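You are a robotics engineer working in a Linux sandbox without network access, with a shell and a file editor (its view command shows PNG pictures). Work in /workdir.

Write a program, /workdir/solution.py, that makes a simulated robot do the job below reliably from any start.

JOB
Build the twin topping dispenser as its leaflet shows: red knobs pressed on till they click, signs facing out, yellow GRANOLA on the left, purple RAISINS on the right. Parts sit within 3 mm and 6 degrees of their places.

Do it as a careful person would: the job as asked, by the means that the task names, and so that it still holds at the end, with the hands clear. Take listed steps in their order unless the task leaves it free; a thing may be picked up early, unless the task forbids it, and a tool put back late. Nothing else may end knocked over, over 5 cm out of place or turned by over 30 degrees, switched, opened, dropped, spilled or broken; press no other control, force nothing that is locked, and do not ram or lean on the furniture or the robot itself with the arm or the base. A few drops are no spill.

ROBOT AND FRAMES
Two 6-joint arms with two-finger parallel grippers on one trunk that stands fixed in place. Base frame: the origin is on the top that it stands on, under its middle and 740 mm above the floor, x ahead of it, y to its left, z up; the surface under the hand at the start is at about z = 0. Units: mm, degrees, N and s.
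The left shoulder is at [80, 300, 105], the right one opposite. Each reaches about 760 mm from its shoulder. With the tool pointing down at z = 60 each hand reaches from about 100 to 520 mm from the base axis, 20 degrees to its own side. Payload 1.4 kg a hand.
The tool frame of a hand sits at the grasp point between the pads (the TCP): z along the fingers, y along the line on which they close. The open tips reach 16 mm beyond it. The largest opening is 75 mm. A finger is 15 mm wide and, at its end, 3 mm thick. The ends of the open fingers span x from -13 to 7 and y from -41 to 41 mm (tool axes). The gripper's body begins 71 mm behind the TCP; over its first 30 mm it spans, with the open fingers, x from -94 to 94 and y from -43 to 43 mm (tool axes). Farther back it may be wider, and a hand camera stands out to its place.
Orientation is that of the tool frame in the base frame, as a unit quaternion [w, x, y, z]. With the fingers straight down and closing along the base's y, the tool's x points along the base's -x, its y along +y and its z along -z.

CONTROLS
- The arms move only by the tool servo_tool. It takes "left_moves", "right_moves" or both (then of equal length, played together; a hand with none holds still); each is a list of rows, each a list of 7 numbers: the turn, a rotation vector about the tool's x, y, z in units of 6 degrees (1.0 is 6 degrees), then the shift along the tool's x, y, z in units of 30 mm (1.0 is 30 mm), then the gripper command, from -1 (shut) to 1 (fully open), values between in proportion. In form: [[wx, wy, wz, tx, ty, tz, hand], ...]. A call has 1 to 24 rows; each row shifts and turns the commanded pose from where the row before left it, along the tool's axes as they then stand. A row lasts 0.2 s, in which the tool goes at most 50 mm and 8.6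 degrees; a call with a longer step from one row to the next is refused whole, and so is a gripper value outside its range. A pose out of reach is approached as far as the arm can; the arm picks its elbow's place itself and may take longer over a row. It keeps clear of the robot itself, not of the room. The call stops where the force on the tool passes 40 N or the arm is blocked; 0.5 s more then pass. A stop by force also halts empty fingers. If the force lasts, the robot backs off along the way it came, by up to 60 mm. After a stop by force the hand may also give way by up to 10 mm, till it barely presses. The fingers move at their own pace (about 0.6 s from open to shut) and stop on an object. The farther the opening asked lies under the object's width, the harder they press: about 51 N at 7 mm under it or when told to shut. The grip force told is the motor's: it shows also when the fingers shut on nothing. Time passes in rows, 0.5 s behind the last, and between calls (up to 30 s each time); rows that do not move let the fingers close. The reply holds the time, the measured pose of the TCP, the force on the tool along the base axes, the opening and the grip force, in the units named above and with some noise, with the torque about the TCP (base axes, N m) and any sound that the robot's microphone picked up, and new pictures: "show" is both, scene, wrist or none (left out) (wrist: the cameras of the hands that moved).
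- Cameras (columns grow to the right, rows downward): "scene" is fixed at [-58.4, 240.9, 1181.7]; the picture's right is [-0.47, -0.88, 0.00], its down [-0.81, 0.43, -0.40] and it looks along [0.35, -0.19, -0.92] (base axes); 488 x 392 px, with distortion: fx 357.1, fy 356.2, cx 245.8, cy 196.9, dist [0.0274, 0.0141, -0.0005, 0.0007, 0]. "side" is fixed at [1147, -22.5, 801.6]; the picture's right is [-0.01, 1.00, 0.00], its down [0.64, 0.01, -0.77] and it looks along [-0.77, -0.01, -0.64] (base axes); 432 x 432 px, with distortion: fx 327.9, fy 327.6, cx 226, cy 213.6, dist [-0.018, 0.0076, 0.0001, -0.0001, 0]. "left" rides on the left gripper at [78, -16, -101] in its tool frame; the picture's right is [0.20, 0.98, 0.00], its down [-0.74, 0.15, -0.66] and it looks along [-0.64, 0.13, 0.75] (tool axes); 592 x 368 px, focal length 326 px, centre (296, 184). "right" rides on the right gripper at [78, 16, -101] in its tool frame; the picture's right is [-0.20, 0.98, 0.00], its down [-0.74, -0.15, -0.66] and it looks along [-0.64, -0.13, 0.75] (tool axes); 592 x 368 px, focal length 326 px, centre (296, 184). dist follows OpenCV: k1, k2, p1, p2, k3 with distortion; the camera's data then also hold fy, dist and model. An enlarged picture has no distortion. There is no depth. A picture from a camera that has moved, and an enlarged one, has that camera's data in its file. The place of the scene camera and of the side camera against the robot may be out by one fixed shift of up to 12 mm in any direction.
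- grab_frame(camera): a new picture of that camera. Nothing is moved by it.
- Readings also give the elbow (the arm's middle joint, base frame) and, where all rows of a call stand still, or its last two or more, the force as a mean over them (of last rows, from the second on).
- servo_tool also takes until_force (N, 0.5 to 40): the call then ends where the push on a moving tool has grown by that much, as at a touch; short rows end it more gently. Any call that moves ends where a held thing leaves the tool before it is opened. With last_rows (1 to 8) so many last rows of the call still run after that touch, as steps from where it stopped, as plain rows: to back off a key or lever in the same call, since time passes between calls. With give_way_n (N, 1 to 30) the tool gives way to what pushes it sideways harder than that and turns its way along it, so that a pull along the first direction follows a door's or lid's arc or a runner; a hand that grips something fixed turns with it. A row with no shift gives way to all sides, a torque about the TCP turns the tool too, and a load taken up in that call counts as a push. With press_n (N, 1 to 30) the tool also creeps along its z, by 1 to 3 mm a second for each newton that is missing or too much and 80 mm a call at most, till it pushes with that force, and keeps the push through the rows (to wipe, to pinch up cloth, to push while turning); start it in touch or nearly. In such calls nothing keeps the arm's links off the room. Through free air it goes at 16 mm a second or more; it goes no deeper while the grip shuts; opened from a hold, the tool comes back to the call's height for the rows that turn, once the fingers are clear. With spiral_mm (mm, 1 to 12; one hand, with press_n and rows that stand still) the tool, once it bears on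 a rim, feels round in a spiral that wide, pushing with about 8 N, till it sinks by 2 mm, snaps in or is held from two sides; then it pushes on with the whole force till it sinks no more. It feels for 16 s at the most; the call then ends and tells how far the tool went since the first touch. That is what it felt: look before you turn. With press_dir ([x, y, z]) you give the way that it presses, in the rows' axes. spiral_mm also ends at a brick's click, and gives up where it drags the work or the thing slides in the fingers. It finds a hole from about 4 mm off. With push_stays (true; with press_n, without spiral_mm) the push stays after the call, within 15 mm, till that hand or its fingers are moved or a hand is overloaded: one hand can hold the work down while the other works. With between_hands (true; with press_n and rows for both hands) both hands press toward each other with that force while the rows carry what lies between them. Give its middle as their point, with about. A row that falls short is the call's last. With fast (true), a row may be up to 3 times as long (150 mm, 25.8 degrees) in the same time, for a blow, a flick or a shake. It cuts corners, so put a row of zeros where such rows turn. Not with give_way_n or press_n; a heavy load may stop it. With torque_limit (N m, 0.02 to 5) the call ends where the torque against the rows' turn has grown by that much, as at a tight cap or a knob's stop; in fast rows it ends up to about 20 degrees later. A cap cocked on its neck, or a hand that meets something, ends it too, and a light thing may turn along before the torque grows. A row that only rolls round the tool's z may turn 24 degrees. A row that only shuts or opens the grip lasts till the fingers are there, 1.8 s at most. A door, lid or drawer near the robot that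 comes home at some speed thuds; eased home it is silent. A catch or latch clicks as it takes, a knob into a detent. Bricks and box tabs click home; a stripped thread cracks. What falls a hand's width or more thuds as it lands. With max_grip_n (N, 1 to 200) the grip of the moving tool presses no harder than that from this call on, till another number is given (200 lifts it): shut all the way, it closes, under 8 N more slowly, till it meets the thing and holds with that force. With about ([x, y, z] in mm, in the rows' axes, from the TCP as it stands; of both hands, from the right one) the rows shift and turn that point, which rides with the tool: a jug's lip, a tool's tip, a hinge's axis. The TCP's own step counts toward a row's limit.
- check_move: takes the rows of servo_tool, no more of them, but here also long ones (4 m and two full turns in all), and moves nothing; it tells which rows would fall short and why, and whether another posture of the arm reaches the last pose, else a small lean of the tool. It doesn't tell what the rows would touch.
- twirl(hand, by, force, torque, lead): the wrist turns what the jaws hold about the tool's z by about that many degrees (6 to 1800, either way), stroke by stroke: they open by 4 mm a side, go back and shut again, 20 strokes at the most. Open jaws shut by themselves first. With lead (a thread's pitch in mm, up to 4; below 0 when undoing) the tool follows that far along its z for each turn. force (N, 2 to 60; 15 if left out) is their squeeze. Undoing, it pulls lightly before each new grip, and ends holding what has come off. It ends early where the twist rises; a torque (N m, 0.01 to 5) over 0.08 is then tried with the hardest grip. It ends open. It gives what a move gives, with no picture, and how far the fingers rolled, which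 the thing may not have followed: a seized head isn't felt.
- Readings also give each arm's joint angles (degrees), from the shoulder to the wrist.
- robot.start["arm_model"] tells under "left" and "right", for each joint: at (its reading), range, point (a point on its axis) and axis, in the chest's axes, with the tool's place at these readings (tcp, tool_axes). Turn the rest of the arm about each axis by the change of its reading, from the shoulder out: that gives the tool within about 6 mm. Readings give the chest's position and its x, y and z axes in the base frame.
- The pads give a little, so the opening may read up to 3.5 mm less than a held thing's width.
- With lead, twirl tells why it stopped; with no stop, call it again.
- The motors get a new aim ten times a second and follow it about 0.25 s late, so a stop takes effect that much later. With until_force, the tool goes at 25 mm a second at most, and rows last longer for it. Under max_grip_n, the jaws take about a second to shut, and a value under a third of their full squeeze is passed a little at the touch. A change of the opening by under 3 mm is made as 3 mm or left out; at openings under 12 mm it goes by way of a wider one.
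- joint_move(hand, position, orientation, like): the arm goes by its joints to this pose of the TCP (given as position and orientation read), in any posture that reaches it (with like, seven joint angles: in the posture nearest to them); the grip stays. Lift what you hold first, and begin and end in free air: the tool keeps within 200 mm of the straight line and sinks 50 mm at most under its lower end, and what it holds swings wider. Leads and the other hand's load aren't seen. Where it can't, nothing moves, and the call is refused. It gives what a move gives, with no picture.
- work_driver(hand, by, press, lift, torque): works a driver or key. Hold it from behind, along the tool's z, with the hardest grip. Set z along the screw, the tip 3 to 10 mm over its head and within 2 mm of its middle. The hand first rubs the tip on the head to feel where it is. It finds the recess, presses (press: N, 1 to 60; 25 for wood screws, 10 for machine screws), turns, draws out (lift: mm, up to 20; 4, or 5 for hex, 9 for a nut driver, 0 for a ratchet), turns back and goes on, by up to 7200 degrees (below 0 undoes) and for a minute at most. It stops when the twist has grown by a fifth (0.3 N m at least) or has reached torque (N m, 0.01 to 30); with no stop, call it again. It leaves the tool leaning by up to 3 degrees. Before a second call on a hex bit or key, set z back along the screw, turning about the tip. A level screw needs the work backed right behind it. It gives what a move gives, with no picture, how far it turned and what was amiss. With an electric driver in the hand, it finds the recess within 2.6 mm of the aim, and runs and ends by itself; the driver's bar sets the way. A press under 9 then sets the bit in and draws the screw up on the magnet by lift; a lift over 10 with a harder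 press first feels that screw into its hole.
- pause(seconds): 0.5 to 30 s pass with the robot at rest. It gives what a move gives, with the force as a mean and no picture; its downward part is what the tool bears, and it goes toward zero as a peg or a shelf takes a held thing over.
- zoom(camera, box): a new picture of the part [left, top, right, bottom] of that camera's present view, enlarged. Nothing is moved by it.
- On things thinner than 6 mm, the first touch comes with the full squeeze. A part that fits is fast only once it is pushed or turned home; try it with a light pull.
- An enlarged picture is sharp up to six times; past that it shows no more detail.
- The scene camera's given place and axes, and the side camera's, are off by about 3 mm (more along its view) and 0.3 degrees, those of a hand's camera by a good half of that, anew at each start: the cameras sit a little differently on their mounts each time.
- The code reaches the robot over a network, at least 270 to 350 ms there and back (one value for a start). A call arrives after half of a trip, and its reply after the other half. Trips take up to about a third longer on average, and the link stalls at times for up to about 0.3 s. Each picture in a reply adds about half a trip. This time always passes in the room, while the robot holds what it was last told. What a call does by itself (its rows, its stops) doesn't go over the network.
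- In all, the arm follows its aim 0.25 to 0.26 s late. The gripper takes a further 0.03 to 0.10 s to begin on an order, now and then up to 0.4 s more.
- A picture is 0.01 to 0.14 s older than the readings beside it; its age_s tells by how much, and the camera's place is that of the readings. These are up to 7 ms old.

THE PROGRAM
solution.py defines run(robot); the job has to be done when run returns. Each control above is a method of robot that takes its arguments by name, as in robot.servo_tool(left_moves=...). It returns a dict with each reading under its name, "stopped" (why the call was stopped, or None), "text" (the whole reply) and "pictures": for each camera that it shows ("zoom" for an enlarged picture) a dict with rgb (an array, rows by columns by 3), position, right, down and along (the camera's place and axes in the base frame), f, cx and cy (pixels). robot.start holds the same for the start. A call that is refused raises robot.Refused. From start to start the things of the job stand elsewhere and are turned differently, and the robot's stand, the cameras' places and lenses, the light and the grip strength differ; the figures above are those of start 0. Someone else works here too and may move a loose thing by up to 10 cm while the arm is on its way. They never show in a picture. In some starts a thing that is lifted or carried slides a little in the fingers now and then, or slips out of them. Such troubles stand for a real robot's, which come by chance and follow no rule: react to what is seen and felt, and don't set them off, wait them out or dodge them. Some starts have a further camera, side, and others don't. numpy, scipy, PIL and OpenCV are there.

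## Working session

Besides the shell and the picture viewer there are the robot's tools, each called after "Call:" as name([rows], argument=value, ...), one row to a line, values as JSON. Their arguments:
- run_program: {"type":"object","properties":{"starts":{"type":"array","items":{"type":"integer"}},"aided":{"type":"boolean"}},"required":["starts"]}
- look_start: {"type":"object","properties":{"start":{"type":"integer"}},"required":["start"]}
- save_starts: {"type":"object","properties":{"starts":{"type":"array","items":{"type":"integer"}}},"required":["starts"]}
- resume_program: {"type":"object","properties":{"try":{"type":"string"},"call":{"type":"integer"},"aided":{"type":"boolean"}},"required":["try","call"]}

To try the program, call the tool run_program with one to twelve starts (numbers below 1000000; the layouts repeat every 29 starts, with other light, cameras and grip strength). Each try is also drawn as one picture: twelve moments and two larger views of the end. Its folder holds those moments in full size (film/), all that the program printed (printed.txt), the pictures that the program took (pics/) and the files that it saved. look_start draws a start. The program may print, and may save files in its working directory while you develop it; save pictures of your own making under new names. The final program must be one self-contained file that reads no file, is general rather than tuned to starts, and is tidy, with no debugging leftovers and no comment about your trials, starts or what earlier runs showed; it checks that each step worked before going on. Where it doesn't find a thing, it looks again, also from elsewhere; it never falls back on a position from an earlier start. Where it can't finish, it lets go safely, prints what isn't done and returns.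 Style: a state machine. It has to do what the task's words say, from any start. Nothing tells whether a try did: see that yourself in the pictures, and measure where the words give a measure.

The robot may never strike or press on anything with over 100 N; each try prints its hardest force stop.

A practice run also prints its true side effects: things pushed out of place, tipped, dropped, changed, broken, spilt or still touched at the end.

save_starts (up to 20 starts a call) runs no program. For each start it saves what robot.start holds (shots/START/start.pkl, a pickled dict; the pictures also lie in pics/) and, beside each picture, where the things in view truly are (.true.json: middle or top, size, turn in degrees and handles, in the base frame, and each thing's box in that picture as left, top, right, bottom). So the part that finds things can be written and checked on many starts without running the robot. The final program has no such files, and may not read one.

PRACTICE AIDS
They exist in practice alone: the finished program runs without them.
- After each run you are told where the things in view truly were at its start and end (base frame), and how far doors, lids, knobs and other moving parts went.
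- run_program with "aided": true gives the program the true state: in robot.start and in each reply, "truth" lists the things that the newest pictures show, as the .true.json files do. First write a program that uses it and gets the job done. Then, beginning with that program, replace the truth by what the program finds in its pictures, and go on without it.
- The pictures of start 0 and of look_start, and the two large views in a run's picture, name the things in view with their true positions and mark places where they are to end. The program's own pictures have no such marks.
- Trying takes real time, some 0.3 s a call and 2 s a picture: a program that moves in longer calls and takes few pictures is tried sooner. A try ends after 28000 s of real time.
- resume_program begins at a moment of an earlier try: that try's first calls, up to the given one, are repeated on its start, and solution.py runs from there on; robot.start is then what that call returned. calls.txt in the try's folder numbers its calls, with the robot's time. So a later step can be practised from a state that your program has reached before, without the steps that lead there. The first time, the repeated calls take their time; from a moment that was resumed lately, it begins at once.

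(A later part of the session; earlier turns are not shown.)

```bash
cd /workdir; cat src/h_plan.py
```

```text
# ---------------------------------------------------------------- room, routes and holds

ROOMY = 45.0
CLUTTER_HEIGHT = 170.0
STAND_OFF = 28.0
LIFT = np.array(downward((20, 10, 5)), float)
VIA_POSTURES = np.array([(-10, 85, 60), (-15, 68, 55), (-25, 55, 45), (10, 55, 55), (-45, 92, 75)], float)


def ball_gaps(balls, others):
    """For each ball, the gap to the nearest of the other balls."""
    a, b = balls[..., :3], others[..., :3]
    square = (a ** 2).sum(-1)[..., None] - 2 * a @ np.swapaxes(b, -1, -2) + (b ** 2).sum(-1)[..., None, :]
    return (np.sqrt(np.maximum(square, 0)) - others[..., None, :, 3]).min(-1) - balls[..., 3]


def thing_gaps(balls, things):
    """For each ball, the gap to the nearest of the things, up to ROOMY."""
    rows = balls.reshape(-1, 4)
    gap, size = np.full(len(rows), ROOMY), (rows[:, :3] ** 2).sum(1)
    for thing in things:
        middle = thing.middle
        near = np.flatnonzero(size - 2 * rows[:, :3] @ middle + middle @ middle < (thing.shape.radius + ROOMY + rows[:, 3]) ** 2)
        if len(near):
            distance = thing.shape.distance(apply(inv(thing.pose), rows[near, :3]))
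            gap[near] = np.minimum(gap[near], distance - rows[near, 3])
    return gap.reshape(balls.shape[:-1])


def skin_balls(shape):
    return np.c_[shape.skin, np.zeros(len(shape.skin))]


def backward(tools, out=Z):
    """The direction in which an open hand comes away from a hold."""
    return unit(out - tools[..., :3, 2])


def lifted(q, via, share):
    """Postures with the shoulder, elbow and wrist bent by a share toward those of a via."""
    return q + share * np.isin(range(6), (1, 2, 3)) * (np.r_[0, via, 0, 0] - q)


def spare(width, letting_go=False):
    """The opening with which a hand comes to or leaves a thing of this width."""
    return np.clip(width + (9 if letting_go else 18), NARROWEST, WIDEST)


class Chart:
    """Where the scene camera has seen bare table, and where something unknown of up to CLUTTER_HEIGHT."""

    LOW, CELL, SIZE = np.array([-400.0, -1200.0]), 4.0, (400, 600)
    UNSEEN, BARE, TAKEN = range(3)

    def __init__(self, camera):
        self.camera, self.cells = camera, np.full(self.SIZE, self.UNSEEN, np.uint8)
        self.measure()

    def measure(self):
        self.distances = [self.CELL * cv2.distanceTransform(np.uint8(free), cv2.DIST_L2, 3)
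                          for free in (self.cells != self.TAKEN, self.cells == self.BARE)]

    def update(self, view, things):
        """What the robot hides in this view stays as it was."""
        own = np.zeros(view.sight.shape, np.uint8)
        for thing in things:
            outline = view.project(apply(thing.pose, thing.shape.hull))[0]
            cv2.fillConvexPoly(own, cv2.convexHull(outline.round().astype(np.int32)), 1)
        own, robot = cv2.dilate(own, np.ones((13, 13))), cv2.dilate(np.uint8(view.sight < 9999), np.ones((21, 21)))
        known = robot | own
        levels = cv2.GaussianBlur(view.levels(), (0, 0), 1.0)
        slope = np.hypot(cv2.Sobel(levels, -1, 1, 0), cv2.Sobel(levels, -1, 0, 1)).max(2) / 8
        marks, _ = ndimage.label((slope > max(2.2, 7 * view.grain())) & (known == 0))
        busy = cv2.dilate(np.uint8((np.bincount(marks.ravel()) > 25)[marks] & (marks > 0)), np.ones((7, 7)))
        areas, _ = ndimage.label((busy | known) == 0)
        rim = cv2.dilate(own, np.ones((5, 5))) > own
        touching = np.bincount(areas[rim], minlength=areas.max() + 1) > 20
        blobs, _ = ndimage.label(~(touching[areas] & (areas > 0)) & (known == 0))
        hugging = np.bincount(blobs[rim], minlength=blobs.max() + 1)
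        free = (np.bincount(blobs.ravel()) < 300 + 14 * hugging)[blobs] | (blobs == 0)
        seen = np.uint8(np.where(robot, self.UNSEEN, np.where(free, self.BARE, self.TAKEN)))
        grid = np.dstack([np.moveaxis(np.indices(self.SIZE), 0, -1) * self.CELL + self.LOW, np.zeros(self.SIZE)])
        cells = cv2.remap(seen, np.float32(view.project(grid)[0]), None, cv2.INTER_NEAREST, borderValue=self.TAKEN)
        self.cells = np.where(cells == self.UNSEEN, self.cells, cells)
        self.measure()

    def gaps(self, balls, wary=False):
        """For each ball, how far it is at least from unknown things and, if wary, from table that was never seen."""
        eye = self.camera.pose[:3, 3]
        scale = eye[2] / np.maximum(eye[2] - balls[..., 2], 100)
        shadow = eye[:2] + (balls[..., :2] - eye[:2]) * scale[..., None]
        i, j = np.moveaxis(np.clip((shadow - self.LOW) / self.CELL + 0.5, 0, np.subtract(self.SIZE, 1)).astype(int), -1, 0)
        aside = self.distances[wary][i, j] / scale
        if not wary:
            aside = np.maximum(aside, 130 - np.hypot(balls[..., 0] - 60, np.abs(balls[..., 1]) - 300))
        return np.maximum(aside, balls[..., 2] - CLUTTER_HEIGHT) - balls[..., 3]


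class Bench:
    """What stands on the table, and how much room that leaves to the arms."""

    def __init__(self, rig):
        self.rig, self.kinds, self.things = rig, make_kinds(), []
        self.random = np.random.default_rng(0)
        self.taboo, self.chart, self.lost, self.busy = [], Chart(rig.cameras["scene"]), [], np.zeros((0, 3))

    def all(self, name):
        return [t for t in self.things if t.kind.name == name]

    @property
    def stand(self):
        return self.all("stand")[0]

    def body_gaps(self, arm, balls):
        """For each posture, the gap between the arm and the rest of the robot, leaving out the other arm."""
        hand, links = balls[..., :-LINK_COUNT:2, :], balls[..., -LINK_COUNT:, :]
        return np.min([ball_gaps(hand, KEEP_OUT).min(-1), ball_gaps(hand, links[..., :len(LINK_BALLS[1]), :]).min(-1) + 3,
                       ball_gaps(links, MAST).min(-1) + 10], axis=0)

    def room(self, arm, q):
        """For each posture, the least gap around the arm and its load as things now stand."""
        balls = arm.balls(q, arm.opening if arm.load is None else arm.gap)
        other = self.rig.arms[OTHER[arm.name]]
        if arm.load is not None:
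            balls = np.concatenate([carry(arm.frames(q)[..., 6, :, :] @ arm.load.local, skin_balls(arm.load.shape)), balls], -2)
        gaps = np.minimum(thing_gaps(balls, [t for t in self.things if t is not arm.load]), balls[..., 2] - balls[..., 3])
        gaps = np.minimum(gaps, np.maximum(self.chart.gaps(balls) + 15, 12))
        neighbour = ball_gaps(balls[..., ::2, :], other.balls(other.q, other.gap)[::2]).min(-1) - 15
        return np.min([gaps.min(-1), self.body_gaps(arm, balls), neighbour], axis=0)

    def shortfall(self, arm, corners, ends, margin):
        """By how much a way misses the margin, which may shrink toward the ends to the room that is there."""
        q = np.vstack([corners[0], paced(arm, corners, 20)])
        if leeway(q).min() < min(leeway(q[[0, -1]]).min(), 2) - 0.5:
            return np.inf
        way = np.cumsum(np.r_[0, np.linalg.norm(np.diff(arm.reading_at(q)[:, :3, 3], axis=0), axis=1)])
        need = np.minimum(np.minimum(ends[0] + margin / 200 * way, ends[1] + margin / 200 * (way[-1] - way)) - 2, margin)
        return (need - self.room(arm, q)).max()

    def escape(self, arm, start, room):
        """Grow a tree of small steps out of a tight spot till the way up is free."""
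        nodes, parents, needs, tried = [start], [0], [min(room - 1.5, 14)], np.zeros(1)
        for _ in range(60):
            q = np.array(nodes)
            above = lifted(q, VIA_POSTURES[2], 1)
            worth = np.linalg.norm(q - above, axis=1) - 2 * np.array(needs) + 6 * tried + self.random.normal(0, 2, len(q))
            chosen = np.argsort(worth)[:8]
            k = chosen[0]
            if self.shortfall(arm, [q[k], above[k]], (needs[k] + 2, ROOMY), 14) <= 0:
                corners = [above[k]]
                while k:
                    corners.append(q[k])
                    k = parents[k]
                return corners[::-1]
            tried[chosen] += 1
            source = np.repeat(chosen, 10)
            step = self.random.normal(0, (1.6, 1.6, 2, 3.5, 3.5, 5), (len(source), 6)) + 2 * unit(above - q)[source]
            rooms = self.room(arm, q[source] + np.multiply.outer((0.5, 1), step))
            good = np.flatnonzero((rooms.min(0) > np.array(needs)[source]) & (leeway(q[source] + step) > 1.5))
            nodes += list(q[source[good]] + step[good])
            parents += list(source[good])
            needs += [min(max(needs[source[i]], rooms[1, i] - 5), 14) for i in good]
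            tried = np.pad(tried, (0, len(good)))
        raise Setback(f"the {arm.name} arm finds no free way")

    def route(self, arm, goal, start=None):
        """Corners in joint space that lead the arm to the goal with room to spare."""
        start = arm.goal if start is None else start
        ends = self.room(arm, np.array([start, goal]))
        routes = [[start, goal]]
        for via, a, b in itertools.product(VIA_POSTURES, (0, 0.3, 0.6, 1), (0, 0.3, 0.6, 1)):
            routes += [[start, *(lifted(q, via, share) for q, share in ((start, a), (goal, b)) if share), goal]] * bool(a + b)
        routes.sort(key=lambda corners: np.linalg.norm(np.diff(corners, axis=0), axis=1).sum())
        for corners in routes:
            if self.shortfall(arm, corners, ends, 26) <= 0:
                return corners[1:]
        up, down = self.escape(arm, start, ends[0]), self.escape(arm, goal, ends[1])
        if self.shortfall(arm, [up[-1], down[-1]], (ROOMY, ROOMY), 10) > 0:
            raise Setback(f"the {arm.name} arm finds no free way")
        return up + down[::-1] + [goal]

    def viewpoints(self, arm, point, near, far):
        """Postures from which the arm's camera has the point in its picture beyond the fingers, and its places."""
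        q = self.random.uniform((-120, -60, 30, -20, -75, -110), (120, 75, 160, 88, 75, 110), (12000, 6))
        cameras = arm.frames(q)[:, 6] @ arm.camera.local
        eyes = cameras[:, :3, 3].copy()
        along, distance = unit(point - eyes), np.linalg.norm(point - eyes, axis=1)
        right = unit(cross(cameras[:, :3, 1], along))
        cameras[:, :3, :3] = np.stack([right, cross(along, right), along], -1)
        aims = np.array([turn(X, -15) @ turn(Y, a) for a in (-22, -11, 0, 11, 22)])
        q = arm.solve(cameras @ aims[np.arange(len(q)) % len(aims)] @ inv(arm.camera.local))
        good = (leeway(q) > 6) & (distance > near) & (distance < far) & (along[:, 2] < -0.05) & (eyes[:, 2] > 70)
        return q[good], eyes[good]

    def exposure(self, eye, points, balls, but):
        """How many of the points neither the things nor the balls hide from an eye."""
        points = points[~shadowed(eye, points, balls)]
        for thing in self.things:
            if thing is not but and len(points) and shadowed(eye, points, np.r_[thing.middle, thing.shape.radius][None]).any():
                points = points[~thing.shape.hides(*(apply(inv(thing.pose), p) for p in (eye, points)))]
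        return len(points)

    def vantage(self, arm, points, near, far, liking, postures=None):
        """The cost of the best posture from which the arm's camera sees the points, and that posture. Liking rates
        the lines of sight; the other arm is to be left room for its postures."""
        other, point = self.rig.arms[OTHER[arm.name]], points.mean(0)
        busy = other.balls(np.array([other.goal] if postures is None else postures), other.gap)
        q, eyes = self.viewpoints(arm, point, near, far)
        if self.rig.sees(arm.name, point + 40 * np.vstack([np.eye(3), -np.eye(3)])) > 0.9 and postures is not None:
            q, eyes = np.vstack([q, arm.goal]), np.vstack([eyes, arm.camera.pose[:3, 3]])
        way = np.linalg.norm(q - arm.goal, axis=1)
        cost = np.linalg.norm(eyes - point, axis=1) / far - liking(unit(eyes - point)) + np.minimum(way / 40, 0.6) + way / 400 \
            + np.maximum(150 - SIDE[arm.name] * eyes[:, 1], 0) / 200 * (postures is not None)
        index = np.argsort(cost)[:500]
        index = index[ball_gaps(arm.balls(q[index], arm.gap)[:, ::3], busy.reshape(-1, 4)[::3]).min(1, initial=999) > 75][:200]
        index = index[self.room(arm, q[index]) > 30][:60]
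        blockers = np.vstack([busy[-1], FURNITURE])
        costs = [cost[k] - 4 * self.exposure(eyes[k], points, blockers, other.load) / len(points) for k in index]
        return (min(costs), q[index[np.argmin(costs)]]) if costs else (np.inf, arm.goal)

    def seat(self, kind, station):
        """Where a part belongs, following the part that it sits on."""
        place = self.stand.pose @ shift(STATIONS[station], 0, 0)
        for base in self.all(kind.base):
            if base.station == station:
                own = base.kind.twin(base.pose, place @ base.kind.seat) @ inv(base.kind.seat)
                at = apply(own, kind.seat[:3, 3])
                if base.kind.name != "wheel":
                    place = place @ turn(Z, yaw_of(inv(place) @ own))
                return moved(place @ kind.seat, at - apply(place, kind.seat[:3, 3]))
        return place @ kind.seat

    def free_spots(self, thing, count=7):
        """Spots on the table, far apart, with room for the thing and a hand."""
        grid = np.array([(x, y, 25, 0) for x in range(100, 561, 20) for y in range(-640, 641, 20)], float)
        others = [t for t in self.things if t is not thing]
        size = 0.8 * thing.shape.radius + norm(thing.shape.middle[:2])
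        gap = np.min([thing_gaps(grid + (0, 0, 0, size), others), ball_gaps(grid, FURNITURE) - size - 25,
                      self.chart.gaps(grid, wary=True) - size - 10], axis=0)
        spots = []
        worth = np.where(gap > min(12, gap.max() - 1), gap, -999)
        worth -= np.maximum(200 - np.linalg.norm(grid[:, None, :2] - self.busy[:, :2], axis=2).min(1, initial=999), 0)
        while len(spots) < count and worth.max() > -500:
            middle = 1 if len(spots) < 4 else 0.1
            spots.append(grid[np.argmax(worth - middle * 0.25 * np.abs(grid[:, 1]) - 0.1 * np.abs(grid[:, 0] - 300)), :2])
            worth[np.linalg.norm(grid[:, :2] - spots[-1], axis=1) < 90] = -999
        return spots


class Site:
    """A place where a thing may be taken or left. For each arm and hold it tells the cost, and the twin pose of the
    thing and the way that suit best."""

    def __init__(self, bench, thing, holds, pose=None, station=None, ways=None):
        kind = thing.kind
        self.bench, self.thing, self.station = bench, thing, station
        self.others = [t for t in bench.things if t is not thing]
        self.pose = pose if station is None else bench.seat(kind, station)
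        self.own_ways = ways is None and station is not None
        self.ways = ways = kind.ways if self.own_ways else LIFT if ways is None else ways
        if station is not None:
            ways = ways @ bench.stand.pose[:3, :3].T
        self.out = unit(ways[0, -3] - ways[0, -2])
        self.lenience = 3.0 * (np.arange(len(holds)) == 0) * thing.carried
        poses, widths, costs = (np.array(c) for c in zip(*holds))
        twin, way, hold = np.indices((len(kind.symmetry), len(ways), len(holds))).reshape(3, -1)
        tools = self.pose @ kind.symmetry[twin] @ poses[hold]
        extra = 0.5 * costs[hold] + np.array([self.way_cost(w) for w in ways])[way]
        total = np.array([self.rate(arm, tools, widths[hold], ways[way], hold, extra) for arm in bench.rig.arms.values()])
        total = total.reshape(2, -1, len(holds))
        self.cost, best = total.min(1), total.argmin(1)
        self.twin, self.way = kind.symmetry[best // len(ways)], best % len(ways)

    def way_cost(self, way):
        """A high release costs a little; the load has to pass the loose things and start in free air."""
        if not self.own_ways:
            return 0.0
        balls = carry(np.array([moved(self.pose, o) for o in np.linspace(way[0], way[1], 5)]), skin_balls(self.thing.shape))
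        loose = [t for t in self.others if t.parent is None and t is not self.bench.stand]
        gap = min(thing_gaps(balls, loose).min(), thing_gaps(balls[0], self.others).min() + 4,
                  ball_gaps(balls, FURNITURE).min())
        return 0.08 * way[-1, 2] + 0.3 * max(norm(way[-1, :2]) - 2, 0) + (max(15 - gap, 0) / 8) ** 2 if gap > 4 else np.inf

    def rate(self, arm, tools, widths, ways, holds, extra):
        bench, held = self.bench, moved(tools, ways[:, -1])
        index = np.flatnonzero((tools[:, 2, 2] < 0.3) & np.isfinite(extra))
        index = index[leeway(arm.solve(held[index])) > 2]
        away, offsets = backward(tools[index], self.out), ways[index]
        stops = [moved(held[index], d * away) for d in (0, 12, STAND_OFF)] \
            + [moved(tools[index], offset) for offset in (offsets[:, 0], offsets[:, :2].mean(1), offsets[:, 1])]
        q = arm.solve(np.stack(stops, 1))
        least = leeway(q).min(1)
        sight = apply(inv(arm.mount), (self.pose[:3, 3] - tools[index, :3, 3])[:, None] @ tools[index, :3, :3])[:, 0]
        cost = extra[index] + (np.maximum(16 - least, 0) / 9) ** 2 + (q[:, 0, 5] / 130) ** 2 + (q[:, 0, 4] / 110) ** 2 \
            + 2 * ramp(np.abs(sight[:, 1]) / sight[:, 2].clip(1), 0.4, 0.8) ** 2
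        if self.own_ways and self.thing.kind.name == "knob":
            led = q[:, 0] + arm.bend(q[:, 0], self.pose[:3, 3]) @ bench.stand.pose[:3, :3] @ (26 * THRUST)
            cost += (np.maximum(np.maximum(led - HIGH, LOW - led).max(1), 0) / 7) ** 2
        for failed in (posture for who, posture in bench.taboo if who is arm):
            cost += 6 * np.exp(-((q - failed) ** 2).sum(-1).min(1) / 15 ** 2)
        opening = spare(widths[index], self.station is not None)
        keep = least > 2
        for part in (slice(0, 1), slice(1, None)):
            if part.start:
                keep &= best_few(np.where(keep, cost, np.inf), holds[index], 6)
            index, q, cost, opening = index[keep], q[keep], cost[keep], opening[keep]
            balls = arm.balls(q[:, part], np.broadcast_to(opening[:, None], q[:, part].shape[:2]))
            slack = np.minimum(balls[..., 3], 12) / 2
            gap = (thing_gaps(balls, self.others) - slack).min((1, 2), initial=99)
            gap = np.minimum(gap, bench.body_gaps(arm, balls).min(1) - 3)
            floor = (balls[..., 2] - balls[..., 3] - slack).min((1, 2), initial=99)
            own = balls[:, :3 - part.start, :-LINK_COUNT]
            local = apply(inv(self.pose), own[..., :3] - ways[index, -1, None, None])
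            fits = (self.thing.shape.distance(local) - own[..., 3]).min((1, 2), initial=99) > 0.7
            cost += 0.7 * (np.maximum(8 - gap, 0) / 5) ** 2 + 4 * ramp(-bench.chart.gaps(balls).min((1, 2), initial=99), -8, 30)
            lenience = self.lenience[holds[index]]
            keep = (gap + lenience > 0.5) & (floor + lenience > 1) & (fits | (lenience > 0))
        total = np.full(len(tools), np.inf)
        total[index[keep]] = cost[keep]
        return total


def best_few(cost, groups, count):
    """Which costs are among the lowest few of their group."""
    order = np.lexsort((cost, groups))
    rank = np.arange(len(order)) - np.searchsorted(groups[order], groups[order])
    return (rank < count)[np.argsort(order)]


class Move:
    """One arm takes a thing with one hold at one site and leaves it at another."""

    def __init__(self, cost, source, target, side, number, holds):
        self.cost, self.thing, self.target = cost, target.thing, target
        self.arm = list(target.bench.rig.arms.values())[side]
        self.hold, self.width = holds[number][:2]
        self.twin = target.twin[side, number]
        self.way = target.ways[target.way[side, number]]
        if target.own_ways:
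            self.twin = self.thing.kind.lean @ self.twin
        if source is not None:
            self.hold, self.twin = source.twin[side, number] @ self.hold, self.twin @ inv(source.twin[side, number])


RELAY_COST = 4.0


def plan_push(bench, thing, short):
    """The move in which a hand pushes a pan home by its tab."""
    holds, start = pushes((0, thing.shape.lower[1], 14), 8), -short - 6
    way = np.array([(0, start, 20), (0, start, 0), (0, start / 2, 0), (0, 0, 0)])
    site = Site(bench, thing, holds, station=thing.station, ways=way[None])
    return Move(site.cost.min(), None, site, *np.unravel_index(site.cost.argmin(), site.cost.shape), holds)


def attitudes_down():
    return np.array([around @ turn(Y, 180 - lean) @ roll for lean in range(5, 78, 12)
                     for around in turns(Z, 18) for roll in turns(Z, 12)])


def plan_drop(bench, arm):
    """A tool pose in which the load, however it hangs, is as upright as may be and just above a free spot."""
    load, attitudes = arm.load, attitudes_down()
    hang = attitudes @ load.local
    bottom = carry(hang, skin_balls(load.shape))[..., 2].min(1)
    hand = carry(attitudes, arm.hand_balls(arm.gap + 12))
    lowest = np.minimum((hand[..., 2] - hand[..., 3]).min(1) - 2, bottom)
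    middles = hang[:, :2, :3] @ load.shape.middle + hang[:, :2, 3]
    tools = np.concatenate([moved(attitudes, np.c_[spot - middles, 2 - lowest]) for spot in bench.free_spots(load)])
    cost = np.resize(0.3 * (bottom - lowest) - 10 * hang[:, 2, 2], len(tools))
    q = arm.solve(np.stack([tools, moved(tools, STAND_OFF * Z)], 1))
    order = np.argsort(cost)
    order = order[leeway(q[order]).min(1) > 5][:300]
    order = order[bench.room(arm, q[order, 1]) > 12]
    if not len(order):
        raise Setback(f"there is no place for the {load.kind.name}")
    return tools[order[0]]


def plan_brace(bench, arm, station, busy):
    """The tool pose, fingertip and force with which an arm best holds the stand down, clear of the busy balls."""
    spots = np.array([(x, y, 85) for x in (-116, 0, 116) for y in (-22, 10, 42)] + [(x, -68, 9) for x in (-120, 0, 120)], float)
    worth = (1 - 0.55 * ramp(np.abs(spots[:, 0] - 1.5 * STATIONS[station]), 0, 230)) * (1 - 0.3 * ramp(spots[:, 1], 0, 50))
    attitudes = attitudes_down()
    fingers = carry(attitudes, arm.hand_balls(0.0)[:2 * len(FINGER_BALLS)])
    lowest = fingers[np.arange(len(fingers)), np.argmin(fingers[..., 2] - fingers[..., 3], axis=1)]
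    spot, attitude = np.indices((len(spots), len(attitudes))).reshape(2, -1)
    tips = apply(bench.stand.pose, spots)[spot]
    tools = moved(attitudes[attitude], tips - lowest[attitude, :3] + lowest[attitude, 3:] * Z)
    q = arm.solve(np.stack([moved(tools, 9 * Z), moved(tools, STAND_OFF * Z)], 1))
    index = np.flatnonzero(leeway(q).min(1) > 4)
    bend = -arm.bend(q[index, 0], tips[index])[..., 2]
    force = np.minimum(22 / np.abs(bend).max(1), 25)
    led = q[index, 0] + 1.4 * force[:, None] * bend
    cost = (np.maximum(10 - leeway(led), 0) / 6) ** 2 + (q[index, 0, 5] / 130) ** 2 - worth[spot[index]] * force / 4
    order = np.argsort(cost)
    order = order[(cost[order] < -0.5) & (leeway(led[order]) > 1)]
    for part in np.array_split(order, len(order) // 100 + 1):
        for postures in (led, q[index, 0], q[index, 1]):
            part = part[ball_gaps(arm.balls(postures[part], 0.0)[:, ::2], busy[::2]).min(1, initial=99) > 28]
        part = part[np.all(bench.room(arm, q[index[part]]) > (6.5, 10), axis=1)]
        if len(part):
            return tools[index[part[0]]], tips[index[part[0]]], force[part[0]]
    return None


def plan_move(bench, thing, station, carrier=None, width=None, patience=6.0):
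    """The first move that brings the thing to its seat, by way of the table if it has to be taken anew.
    With no station, the move that puts it on a free spot."""
    holds = thing.kind.holds if carrier is None else [(inv(thing.local), width, 0.0)]
    source = Site(bench, thing, holds, thing.pose) if carrier is None else None
    taking = source.cost if source else np.array([[0 if arm is carrier else np.inf] for arm in bench.rig.arms.values()])

    def best_move(target, rest):
        total = taking + target.cost[:, :len(taking.T)] + rest
        return Move(total.min(), source, target, *np.unravel_index(total.argmin(), total.shape), holds)

    def spots():
        return [Site(bench, thing, holds, flat(x, y, yaw) @ rest) for x, y in bench.free_spots(thing)
                for rest in (thing.kind.rests if thing.tumbled else thing.kind.perches) for period in [thing.kind.period(rest)]
                for yaw in np.arange(0, period - 1, 45 if period > 180 else 30)]

    if station is None:
        return min((best_move(site, 0) for site in spots()), key=lambda move: move.cost)
    seat = Site(bench, thing, holds, station=station)
    direct = best_move(seat, 0)
    penalty = RELAY_COST * (1 + thing.relays + 2 * (thing.kind.name in SIGNS))
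    if direct.cost < patience + penalty - RELAY_COST or np.isinf(taking).all():
        return direct
    if carrier is not None:
        holds = holds + thing.kind.holds
        seat = Site(bench, thing, holds, station=station)
    relays = spots()
    costs = np.array([site.cost.ravel() for site in relays])
    rest = (costs + seat.cost.ravel()).min(1) + penalty
    hops = np.array([(costs + row).min(1) for row in costs]) + penalty
    for _ in range(2):
        rest = np.minimum(rest, (hops + rest).min(1))
    return min([direct] + [best_move(site, value) for site, value in zip(relays, rest)], key=lambda move: move.cost)


def plan_clearing(bench, plan, cost, thing, station):
    """A move that takes away the loose part which makes a plan cost so much, or None."""
    bench.busy = np.array([thing.middle, apply(bench.seat(thing.kind, station), thing.shape.middle)])
    options = []
    for blocker in [t for t in bench.things if t is not thing and t.parent is None and t.kind.holds and t.relays < 3]:
        if np.linalg.norm(bench.busy - blocker.middle, axis=1).min() < 150 + blocker.shape.radius:
            things, bench.things = bench.things, [t for t in bench.things if t is not blocker]
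            eased, bench.things = plan().cost, things
            if eased + 2 * RELAY_COST < cost:
                move = plan_move(bench, blocker, None)
                options.append((eased + move.cost + 2 * RELAY_COST, move))
    total, move = min(options, key=lambda pair: pair[0], default=(np.inf, None))
    return move if total < cost else None
```

```bash
cd /workdir; cat src/d_vision.py src/a_base.py
```

```text
# ---------------------------------------------------------------- poses and how well they are known


class Node:
    """A frame that rides on a parent. The basis spans the ways in which its pose may be wrong."""

    def __init__(self, local, parent=None, shape=None, basis=np.eye(6)):
        self.local, self.parent, self.shape, self.basis = local.copy(), parent, shape, basis

    @property
    def pose(self):
        return self.local if self.parent is None else self.parent.pose @ self.local

    @pose.setter
    def pose(self, T):
        self.local = T.copy() if self.parent is None else inv(self.parent.pose) @ T

    def chain(self):
        return [self] if self.parent is None else self.parent.chain() + [self]


class Belief:
    """The joint covariance of all nodes whose pose is in doubt."""

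    def __init__(self):
        self.slots, self.covariance = {}, np.zeros((0, 0))

    def doubt(self, node, spread, keep=0.0, about=None):
        """Keep a share of the node's doubt and add more, given in its own frame or in the frame about."""
        added = np.diag(np.square(spread))
        if about is not None:
            T = inv(node.pose) @ about
            change = np.kron(np.eye(2), T[:3, :3])
            change[3:, :3] = cross(T[:3, 3], np.radians(T[:3, :3].T)).T
            added = change @ added @ change.T
        if node not in self.slots:
            self.slots[node] = len(self.covariance) + np.arange(len(added))
            self.covariance = np.pad(self.covariance, (0, len(added)))
        own = self.slots[node]
        self.covariance[own] *= keep
        self.covariance[:, own] *= keep
        self.covariance[np.ix_(own, own)] += added


# ---------------------------------------------------------------- pictures

HUES = {"green": (118, 22), "yellow": (78, 12), "orange": (52, 13), "red": (27, 13), "purple": (-58, 25)}
TABLE_CORE = np.mgrid[60:540:12, -540:540:12, 0:1].reshape(3, -1).T


def camera_pose(picture):
    return axes_pose(picture["position"], picture["right"], picture["down"], picture["along"])


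def ramp(x, low, high):
    return np.clip((x - low) / (high - low), 0, 1)


class View:
    """An undistorted picture, the node of its camera, and balls (x, y, z, r) that block its sight."""

    def __init__(self, picture, camera, balls=np.zeros((0, 4))):
        self.f, self.centre = picture["f"], np.array([picture["cx"], picture["cy"]]) - 0.5
        self.rgb, self.camera, self.cache = np.ascontiguousarray(picture["rgb"]), camera, {}
        self.size = np.array(self.rgb.shape[1::-1])
        self.sight = np.full(self.rgb.shape[:2], 9999, np.uint16)
        pixels, depth = self.project(balls[:, :3])
        for k in np.argsort(-depth):
            if depth[k] > 1.5 * balls[k, 3] and np.abs(pixels[k]).max() < 1e4:
                radius = int(1.1 * self.f * balls[k, 3] / depth[k]) + 2
                cv2.circle(self.sight, tuple(pixels[k].astype(int).tolist()), radius, int(depth[k]), -1)
        u, v = self.project(TABLE_CORE[self.shows(TABLE_CORE)])[0].astype(int).T
        self.grey = np.percentile(self.rgb[v, u] if len(u) > 50 else self.rgb[::5, ::5].reshape(-1, 3), 60, axis=0) + 1

    def project(self, points):
        c = apply(inv(self.camera.pose), points)
        return self.centre + self.f * c[..., :2] / np.maximum(c[..., 2:], 1.0), c[..., 2]

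    def shows(self, points):
        """Which points lie in the picture and clear of the balls."""
        pixels, depth = self.project(points)
        inside = np.all((pixels > 3) & (pixels < self.size - 4), axis=-1) & (depth > 15)
        u, v = np.where(inside[..., None], pixels, 0).astype(int).T
        return inside & (depth < self.sight[v, u])

    def levels(self):
        """The picture in units in which equal contrasts are about equally large."""
        if "levels" not in self.cache:
            self.cache["levels"] = cv2.GaussianBlur(100 * np.log(self.rgb.astype(np.float32) + 40), (0, 0), 0.6)
        return self.cache["levels"]

    def grain(self):
        """The slope across an edge that noise alone makes."""
        if "grain" not in self.cache:
            strips = cv2.blur(self.levels(), (1, 7))[::7]
            slope = np.sqrt(((strips[:, 2:] - strips[:, :-2]) ** 2).mean(2)) / 2
            self.cache["grain"] = max(float(np.percentile(slope, 35)), 0.1)
        return self.cache["grain"]

    def edge_maps(self, blur):
        """For eight edge directions, how clearly such an edge lies at each pixel, in hundredths."""
        if blur not in self.cache:
            a = b = 0
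            for channel in cv2.split(self.levels()):
                channel = cv2.GaussianBlur(channel, (0, 0), 0.9)
                gx, gy = cv2.Sobel(channel, -1, 1, 0, scale=0.072), cv2.Sobel(channel, -1, 0, 1, scale=0.072)
                a, b = a + gx * gx - gy * gy, b + 2 * gx * gy
            strength = np.hypot(a, b) + 1e-6
            noise = max(float(np.median(strength[::4, ::4])), 0.01)
            level = 100 * strength / (strength + 14 * noise + 0.5 * cv2.blur(strength, (7, 7)))
            maps = np.zeros((8,) + level.shape, np.int8)
            for k, (c, s) in enumerate(turns(Z, 8)[:, :2, 0].tolist()):
                m = cv2.dilate(level * (np.maximum(a * c + b * s, 0) / strength) ** 2, np.ones((blur, blur), np.uint8))
                m = cv2.GaussianBlur(m, (0, 0), 0.5 * blur)
                maps[k] = m - 0.6 * cv2.blur(m, (10 * blur + 1, 10 * blur + 1))
            self.cache[blur] = maps
        return self.cache[blur]

    def likeness(self, colours, tint):
        """How much colours look like a tint, from 0 to 1, beside the grey of the table."""
        r, g, b = np.moveaxis(colours.astype(np.float32) / self.grey.astype(np.float32), -1, 0)
        u, v = (r - g) / (r + g + b + 0.25), (0.5 * (r + g) - b) / (r + g + b + 0.25)
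        chroma, bright = np.hypot(u, v), (r + g + b) / 3
        if tint in HUES:
            hue, width = HUES[tint]
            return ramp(chroma, 0.04, 0.11) * np.exp(-0.5 * (wrap(np.degrees(np.arctan2(v, u)) - hue) / width) ** 2)
        if tint == "clear":
            return ramp(-u - v, 0, 0.04) * ramp(bright, 0.5, 0.75) * ramp(chroma, 0.16, 0.1)
        return ramp(chroma, 0.12, 0.06) * (ramp(bright, 0.95, 0.7) if tint == "dark" else ramp(bright, 0.9, 1.2))

    def tint_of(self, node, others):
        """How much the node's place in the picture has the node's colour."""
        points = apply(node.pose, node.shape.inner)
        points = points[unhidden(self, points, [o for o in others if o is not node])]
        u, v = self.project(points)[0].round().astype(int).T
        return float(self.likeness(self.rgb[v, u], node.shape.tint).sum() / max(len(u), 4))


def unhidden(view, points, nodes):
    """Indices of the points that the view shows and that none of the nodes hides."""
    index, eye = np.flatnonzero(view.shows(points)), view.camera.pose[:3, 3]
    for node in nodes:
        if len(index):
            U = inv(node.pose)
            index = index[~node.shape.hides(apply(U, eye), apply(U, points[index]))]
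    return index


def facing_edges(view, node, gap):
    """Indices of the node's edge points that face the view, about gap pixels apart."""
    shape = node.shape
    rays = shape.points - apply(inv(node.pose), view.camera.pose[:3, 3])
    distance = np.linalg.norm(rays, axis=1)
    index = np.flatnonzero(shape.rank < EDGE_STEP * view.f / (distance * gap))
    rays = rays[index] / distance[index, None]
    face1, face2 = (rays * shape.n1[index]).sum(1), (rays * shape.n2[index]).sum(1)
    crease = (np.minimum(face1, face2) < 0) | shape.clear[index] | shape.hollow[index]
    across = np.linalg.norm(cross(rays, shape.run[index]), axis=1)
    dense = shape.rank[index] < EDGE_STEP * view.f * across / (distance[index] * gap)
    return index[np.where(shape.smooth[index], face1 * face2 < 0, crease) & dense & (across > 0.35)]


def visible_edges(view, node, others, gap):
    index = facing_edges(view, node, gap)
    points = apply(node.pose, node.shape.points[index] + 0.3 * node.shape.out[index])
    return index[unhidden(view, points, [node] + [o for o in others if o is not node])]


def edge_geometry(view, node, index):
    """World points, their pixels, the edges' normals in the picture and the pixels' rate per mm."""
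    T, C = node.pose, view.camera.pose
    points = apply(T, node.shape.points[index])
    c = (points - C[:3, 3]) @ C[:3, :3]
    c[:, 2] = np.maximum(c[:, 2], 1.0)
    ray = c[:, :2] / c[:, 2:]
    run = node.shape.run[index] @ T[:3, :3].T @ C[:3, :3]
    tangent = unit(run[:, :2] - ray * run[:, 2:])
    normal = np.c_[-tangent[:, 1], tangent[:, 0]]
    rate = np.c_[normal, -(normal * ray).sum(1)] * (view.f / c[:, 2:])
    return points, view.centre + view.f * ray, normal, rate @ C[:3, :3].T


def direction_bins(normal):
    return np.round(np.arctan2(normal[:, 1], normal[:, 0]) * 8 / np.pi).astype(int) % 8


def edge_peaks(view, pixels, normal, reach):
    """The three clearest edges across each model edge: their offsets and how sure they are."""
    steps = np.arange(-reach - 2, reach + 3, dtype=np.float32)
    taps = np.array([-3, -1.5, 0, 1.5, 3], np.float32)
    n = normal.astype(np.float32)[:, None, None, :]
    grid = pixels.astype(np.float32)[:, None, None, :] + n * steps[:, None, None] \
        + n[..., ::-1] * np.float32([1, -1]) * taps[:, None]
    image = cv2.remap(view.levels(), grid.reshape(len(pixels), -1, 2), None, cv2.INTER_LINEAR,
                      borderMode=cv2.BORDER_REPLICATE)
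    profile = image.reshape(len(pixels), len(steps), len(taps), 3).mean(2)
    slope = np.sqrt(((profile[:, 2:] - profile[:, :-2]) ** 2).mean(2)) / 2
    before, here, after = slope[:, :-2], slope[:, 1:-1], slope[:, 2:]
    height = np.where((here > before) & (here >= after), here, 0)
    best = np.argsort(-height, axis=1)[:, :3]
    before, here, after, height = (np.take_along_axis(a, best, 1) for a in (before, here, after, height))
    offset = steps[2:-2][best] + np.clip(0.5 * (after - before) / np.maximum(2 * here - before - after, 1e-6), -1, 1)
    sure = height ** 2 / (height ** 2 + (4.5 * view.grain()) ** 2 + (0.25 * height[:, :1]) ** 2)
    return offset, sure ** 2


# ---------------------------------------------------------------- fitting shapes to pictures


class Fit:
    """Moves all doubtful nodes within their doubt till the things' edges meet those in the views."""

    def __init__(self, belief, views, things, hiders):
        self.belief, self.views, self.things, self.hiders = belief, views, things, hiders
        chains = [n for end in things + [v.camera for v in views] for n in end.chain()]
        self.free = [n for n in dict.fromkeys(chains) if n in belief.slots]
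        self.slots = np.concatenate([belief.slots[n] for n in self.free])
        ends = np.cumsum([n.basis.shape[1] for n in self.free])
        self.columns = {n: slice(end - n.basis.shape[1], end) for n, end in zip(self.free, ends)}
        self.origin = [n.local for n in self.free]
        self.covariance = belief.covariance[np.ix_(self.slots, self.slots)]
        self.prior = self.hessian = np.linalg.inv(self.covariance)
        self.error, self.rough = np.zeros(len(self.slots)), self.covariance
        self.support, self.seen = {}, {}

    def move_to(self, error):
        self.error = error
        for node, origin in zip(self.free, self.origin):
            node.local = origin @ untwist(node.basis @ error[self.columns[node]])

    def jacobian(self, view, node, points, rate):
        motion = np.zeros((6, len(self.slots)))
        for sign, end in ((1, node), (-1, view.camera)):
            T = np.eye(4)
            for link in end.chain():
                T = T @ link.local
                if link in self.columns:
                    spin, slide = np.radians(T[:3, :3] @ link.basis[:3]), T[:3, :3] @ link.basis[3:]
                    motion[:, self.columns[link]] += sign * np.vstack([spin, slide + cross(T[:3, 3], spin.T).T])
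        return np.hstack([cross(points, rate), rate]) @ motion

    def template(self, view, pairs):
        parts = [edge_geometry(view, node, index) for node, index in pairs]
        rows = [self.jacobian(view, node, part[0], part[3]) for (node, _), part in zip(pairs, parts)]
        return np.concatenate([p[1] for p in parts]), np.concatenate([p[2] for p in parts]), np.concatenate(rows)

    def align(self, view, things):
        """Find the things roughly, by sliding their edges over the view in likely attitudes."""
        pairs = [(t, visible_edges(view, t, self.hiders, 8)) for t in things]
        total = sum(len(index) for _, index in pairs)
        if total < 12:
            return
        pairs = [(t, index[::1 + total // 130]) for t, index in pairs]
        pixels, normal, J = self.template(view, pairs)
        sliding = np.linalg.solve(normal.T @ normal + 0.01 * np.eye(2), normal.T @ J)
        bending = J - normal @ sliding
        slide_spread = sliding @ self.rough @ sliding.T + 4 * np.eye(2)
        gain = self.rough @ sliding.T @ np.linalg.inv(slide_spread)
        root = np.linalg.cholesky(self.rough - gain @ sliding @ self.rough + 1e-9 * np.eye(len(J.T)))
        _, sizes, modes = np.linalg.svd(bending @ root / np.sqrt(len(J)), full_matrices=False)
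        reach = int(min(3 * np.sqrt(np.linalg.eigvalsh(slide_spread)[-1]), 120))
        if reach < 9 and sizes[0] < 2:
            return
        counts = np.minimum((sizes[:3] / 1.6).astype(int), (4, 2, 1))
        steps = np.arange(-reach, reach + 1, 2)
        shifts = np.stack(np.meshgrid(steps, steps), -1)
        unlikely = 0.004 * (shifts @ np.linalg.inv(slide_spread) * shifts).sum(-1)
        maps = np.pad(view.edge_maps(3), ((0, 0), (reach, reach), (reach, reach)))
        start, best = self.error, (-np.inf, self.error)
        for amounts in itertools.product(*(np.arange(-c, c + 1) * 2.4 / (c + 0.5) for c in counts)):
            error = start + root @ modes[:3].T @ amounts
            self.move_to(error)
            pixels = np.concatenate([view.project(apply(t.pose, t.shape.points[index]))[0] for t, index in pairs])
            pixels = np.clip(pixels.round().astype(int), 0, view.size - 1)
            score = np.zeros(unlikely.shape, np.int16)
            for (u, v), k in zip(pixels.tolist(), direction_bins(normal).tolist()):
                score += maps[k, v:v + 2 * reach + 1:2, u:u + 2 * reach + 1:2]
            score = score / (100 * len(pixels)) - unlikely - 0.004 * np.square(amounts).sum()
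            if score.max() > best[0]:
                best = score.max(), error + gain @ shifts.reshape(-1, 2)[score.argmax()]
        self.move_to(best[1])
        self.rough = np.linalg.inv(np.linalg.inv(self.rough) + J.T @ J / len(J))

    def refine(self, reaches=(8, 4, 3)):
        """Sets, for each thing, how many of its edge points are seen and what share of them is met."""
        pairs, met = [], np.zeros(0)
        for stage, reach in enumerate(reaches):
            if stage == 0 or reaches[stage - 1] > 4:
                pairs = [(v, t, visible_edges(v, t, self.hiders, 7)) for v in self.views for t in self.things]
                pairs = [pair for pair in pairs if len(pair[2]) > 2]
            if not pairs:
                break
            parts = []
            for view, thing, index in pairs:
                points, pixels, normal, rate = edge_geometry(view, thing, index)
                slack = np.hypot(0.45, 0.12 * np.linalg.norm(rate, axis=1))
                crowd = np.full(len(index), 1 / (2 + len(index) / 40))
                parts.append((self.jacobian(view, thing, points, rate), *edge_peaks(view, pixels, normal, reach),
                              slack, crowd))
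            J, offset, sure, slack, crowd = (np.concatenate(c) for c in zip(*parts))
            step = np.zeros(len(self.error))
            for width in np.geomspace(0.5 * reach, 0.12 * reach, 6):
                spread = np.hypot(width, slack)
                like = sure * np.exp(-0.5 * ((offset - (J @ step)[:, None]) / spread[:, None]) ** 2)
                share = like / (0.12 + like.sum(1, keepdims=True))
                weight = share.sum(1) * crowd / spread ** 2
                aim = (share * offset).sum(1) / np.maximum(share.sum(1), 1e-9)
                self.hessian = self.prior + J.T @ (J * weight[:, None])
                step = np.linalg.solve(self.hessian, J.T @ (weight * aim) - self.prior @ self.error)
            self.move_to(self.error + step)
            met = (sure * np.exp(-0.5 * ((offset - (J @ step)[:, None]) / (slack[:, None] + 0.35)) ** 2)).max(1)
        owners = np.array([self.things.index(t) for _, t, index in pairs for _ in index], int)
        for k, thing in enumerate(self.things):
            self.seen[thing] = int((owners == k).sum())
            self.support[thing] = float(met[owners == k].sum() / max(self.seen[thing], 1)) if pairs else 0.0
        return self

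    def evidence(self, thing):
        """How many more of the thing's edge points are met than would be by chance."""
        return self.seen[thing] * (self.support[thing] - 0.22)

    def undo(self):
        self.move_to(np.zeros(len(self.error)))

    def accept(self):
        """Hand what was learnt on to all other nodes in the belief."""
        belief = self.belief
        gain = belief.covariance[:, self.slots] @ self.prior
        change = gain @ self.error
        covariance = belief.covariance - gain @ (self.covariance - np.linalg.inv(self.hessian)) @ gain.T
        belief.covariance = (covariance + covariance.T) / 2
        for node, slots in belief.slots.items():
            if node not in self.columns:
                node.local = node.local @ untwist(node.basis @ change[slots])

"""Builds the twin topping dispenser with a two-armed robot. Units: mm, degrees, N."""
import itertools
import re

import cv2
import numpy as np
from scipy import ndimage
from scipy.spatial import ConvexHull

cv2.setNumThreads(1)

# ---------------------------------------------------------------- poses

X, Y, Z = np.eye(3)
SIDE = {"left": 1, "right": -1}
OTHER = {"left": "right", "right": "left"}


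def unit(v):
    v = np.asarray(v, float)
    return v / np.maximum(np.linalg.norm(v, axis=-1, keepdims=True), 1e-12)


def norm(v):
    return float(np.linalg.norm(v))


def cross(a, b):
    return a[..., [1, 2, 0]] * b[..., [2, 0, 1]] - a[..., [2, 0, 1]] * b[..., [1, 2, 0]]


def wrap(deg, period=360.0):
    return (deg + period / 2) % period - period / 2


def shift(x, y=None, z=None):
    T = np.eye(4)
    T[:3, 3] = x if y is None else (x, y, z)
    return T


def turn(axis, deg=None):
    """A turn by deg about axis, or by a rotation vector in degrees."""
    w = np.asarray(axis, float) if deg is None else unit(axis) * deg
    T = np.eye(4)
    T[:3, :3] = cv2.Rodrigues(np.radians(w))[0]
    return T


def hinged(point, axis, deg):
    return shift(point) @ turn(axis, deg) @ shift(np.negative(point))


def inv(T):
    U = np.eye(4)
    U[:3, :3] = T[:3, :3].T
    U[:3, 3] = -U[:3, :3] @ T[:3, 3]
    return U


def apply(T, points):
    return np.asarray(points, float) @ T[:3, :3].T + T[:3, 3]


def rotvec(T):
    return np.degrees(cv2.Rodrigues(np.ascontiguousarray(T[:3, :3]))[0].ravel())


def twist(T):
    """The six numbers of a pose: rotation vector, then shift."""
    return np.concatenate([rotvec(T), T[:3, 3]])


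def untwist(d):
    T = turn(d[:3])
    T[:3, 3] = d[3:]
    return T


def mirror(x=1, y=1):
    return np.diag([x, y, 1.0, 1.0])


def turns(axis, count):
    return np.array([turn(axis, 360 * k / count) for k in range(count)])


def moved(T, step):
    """Poses shifted by a step along the base axes."""
    T = np.array(T)
    T[..., :3, 3] += step
    return T


def flat(x, y, yaw, z=0.0):
    return shift(x, y, z) @ turn(Z, yaw)


def yaw_of(T):
    return float(np.degrees(np.arctan2(T[1, 0], T[0, 0])))


def apart(A, B):
    """Distance and angle between two poses."""
    return norm(A[:3, 3] - B[:3, 3]), norm(rotvec(inv(A) @ B))


def blend(A, B, s):
    T = A @ turn(rotvec(inv(A) @ B) * s)
    T[:3, 3] = A[:3, 3] + s * (B[:3, 3] - A[:3, 3])
    return T


def axes_pose(point, x, y, z):
    U, _, Vt = np.linalg.svd(np.column_stack([x, y, z]))
    T = shift(point)
    T[:3, :3] = U @ Vt
    return T


def quaternion_pose(point, q):
    w, v = q[0], np.array(q[1:])
    return shift(point) @ turn(v, 2 * np.degrees(np.arctan2(norm(v), w)))
```

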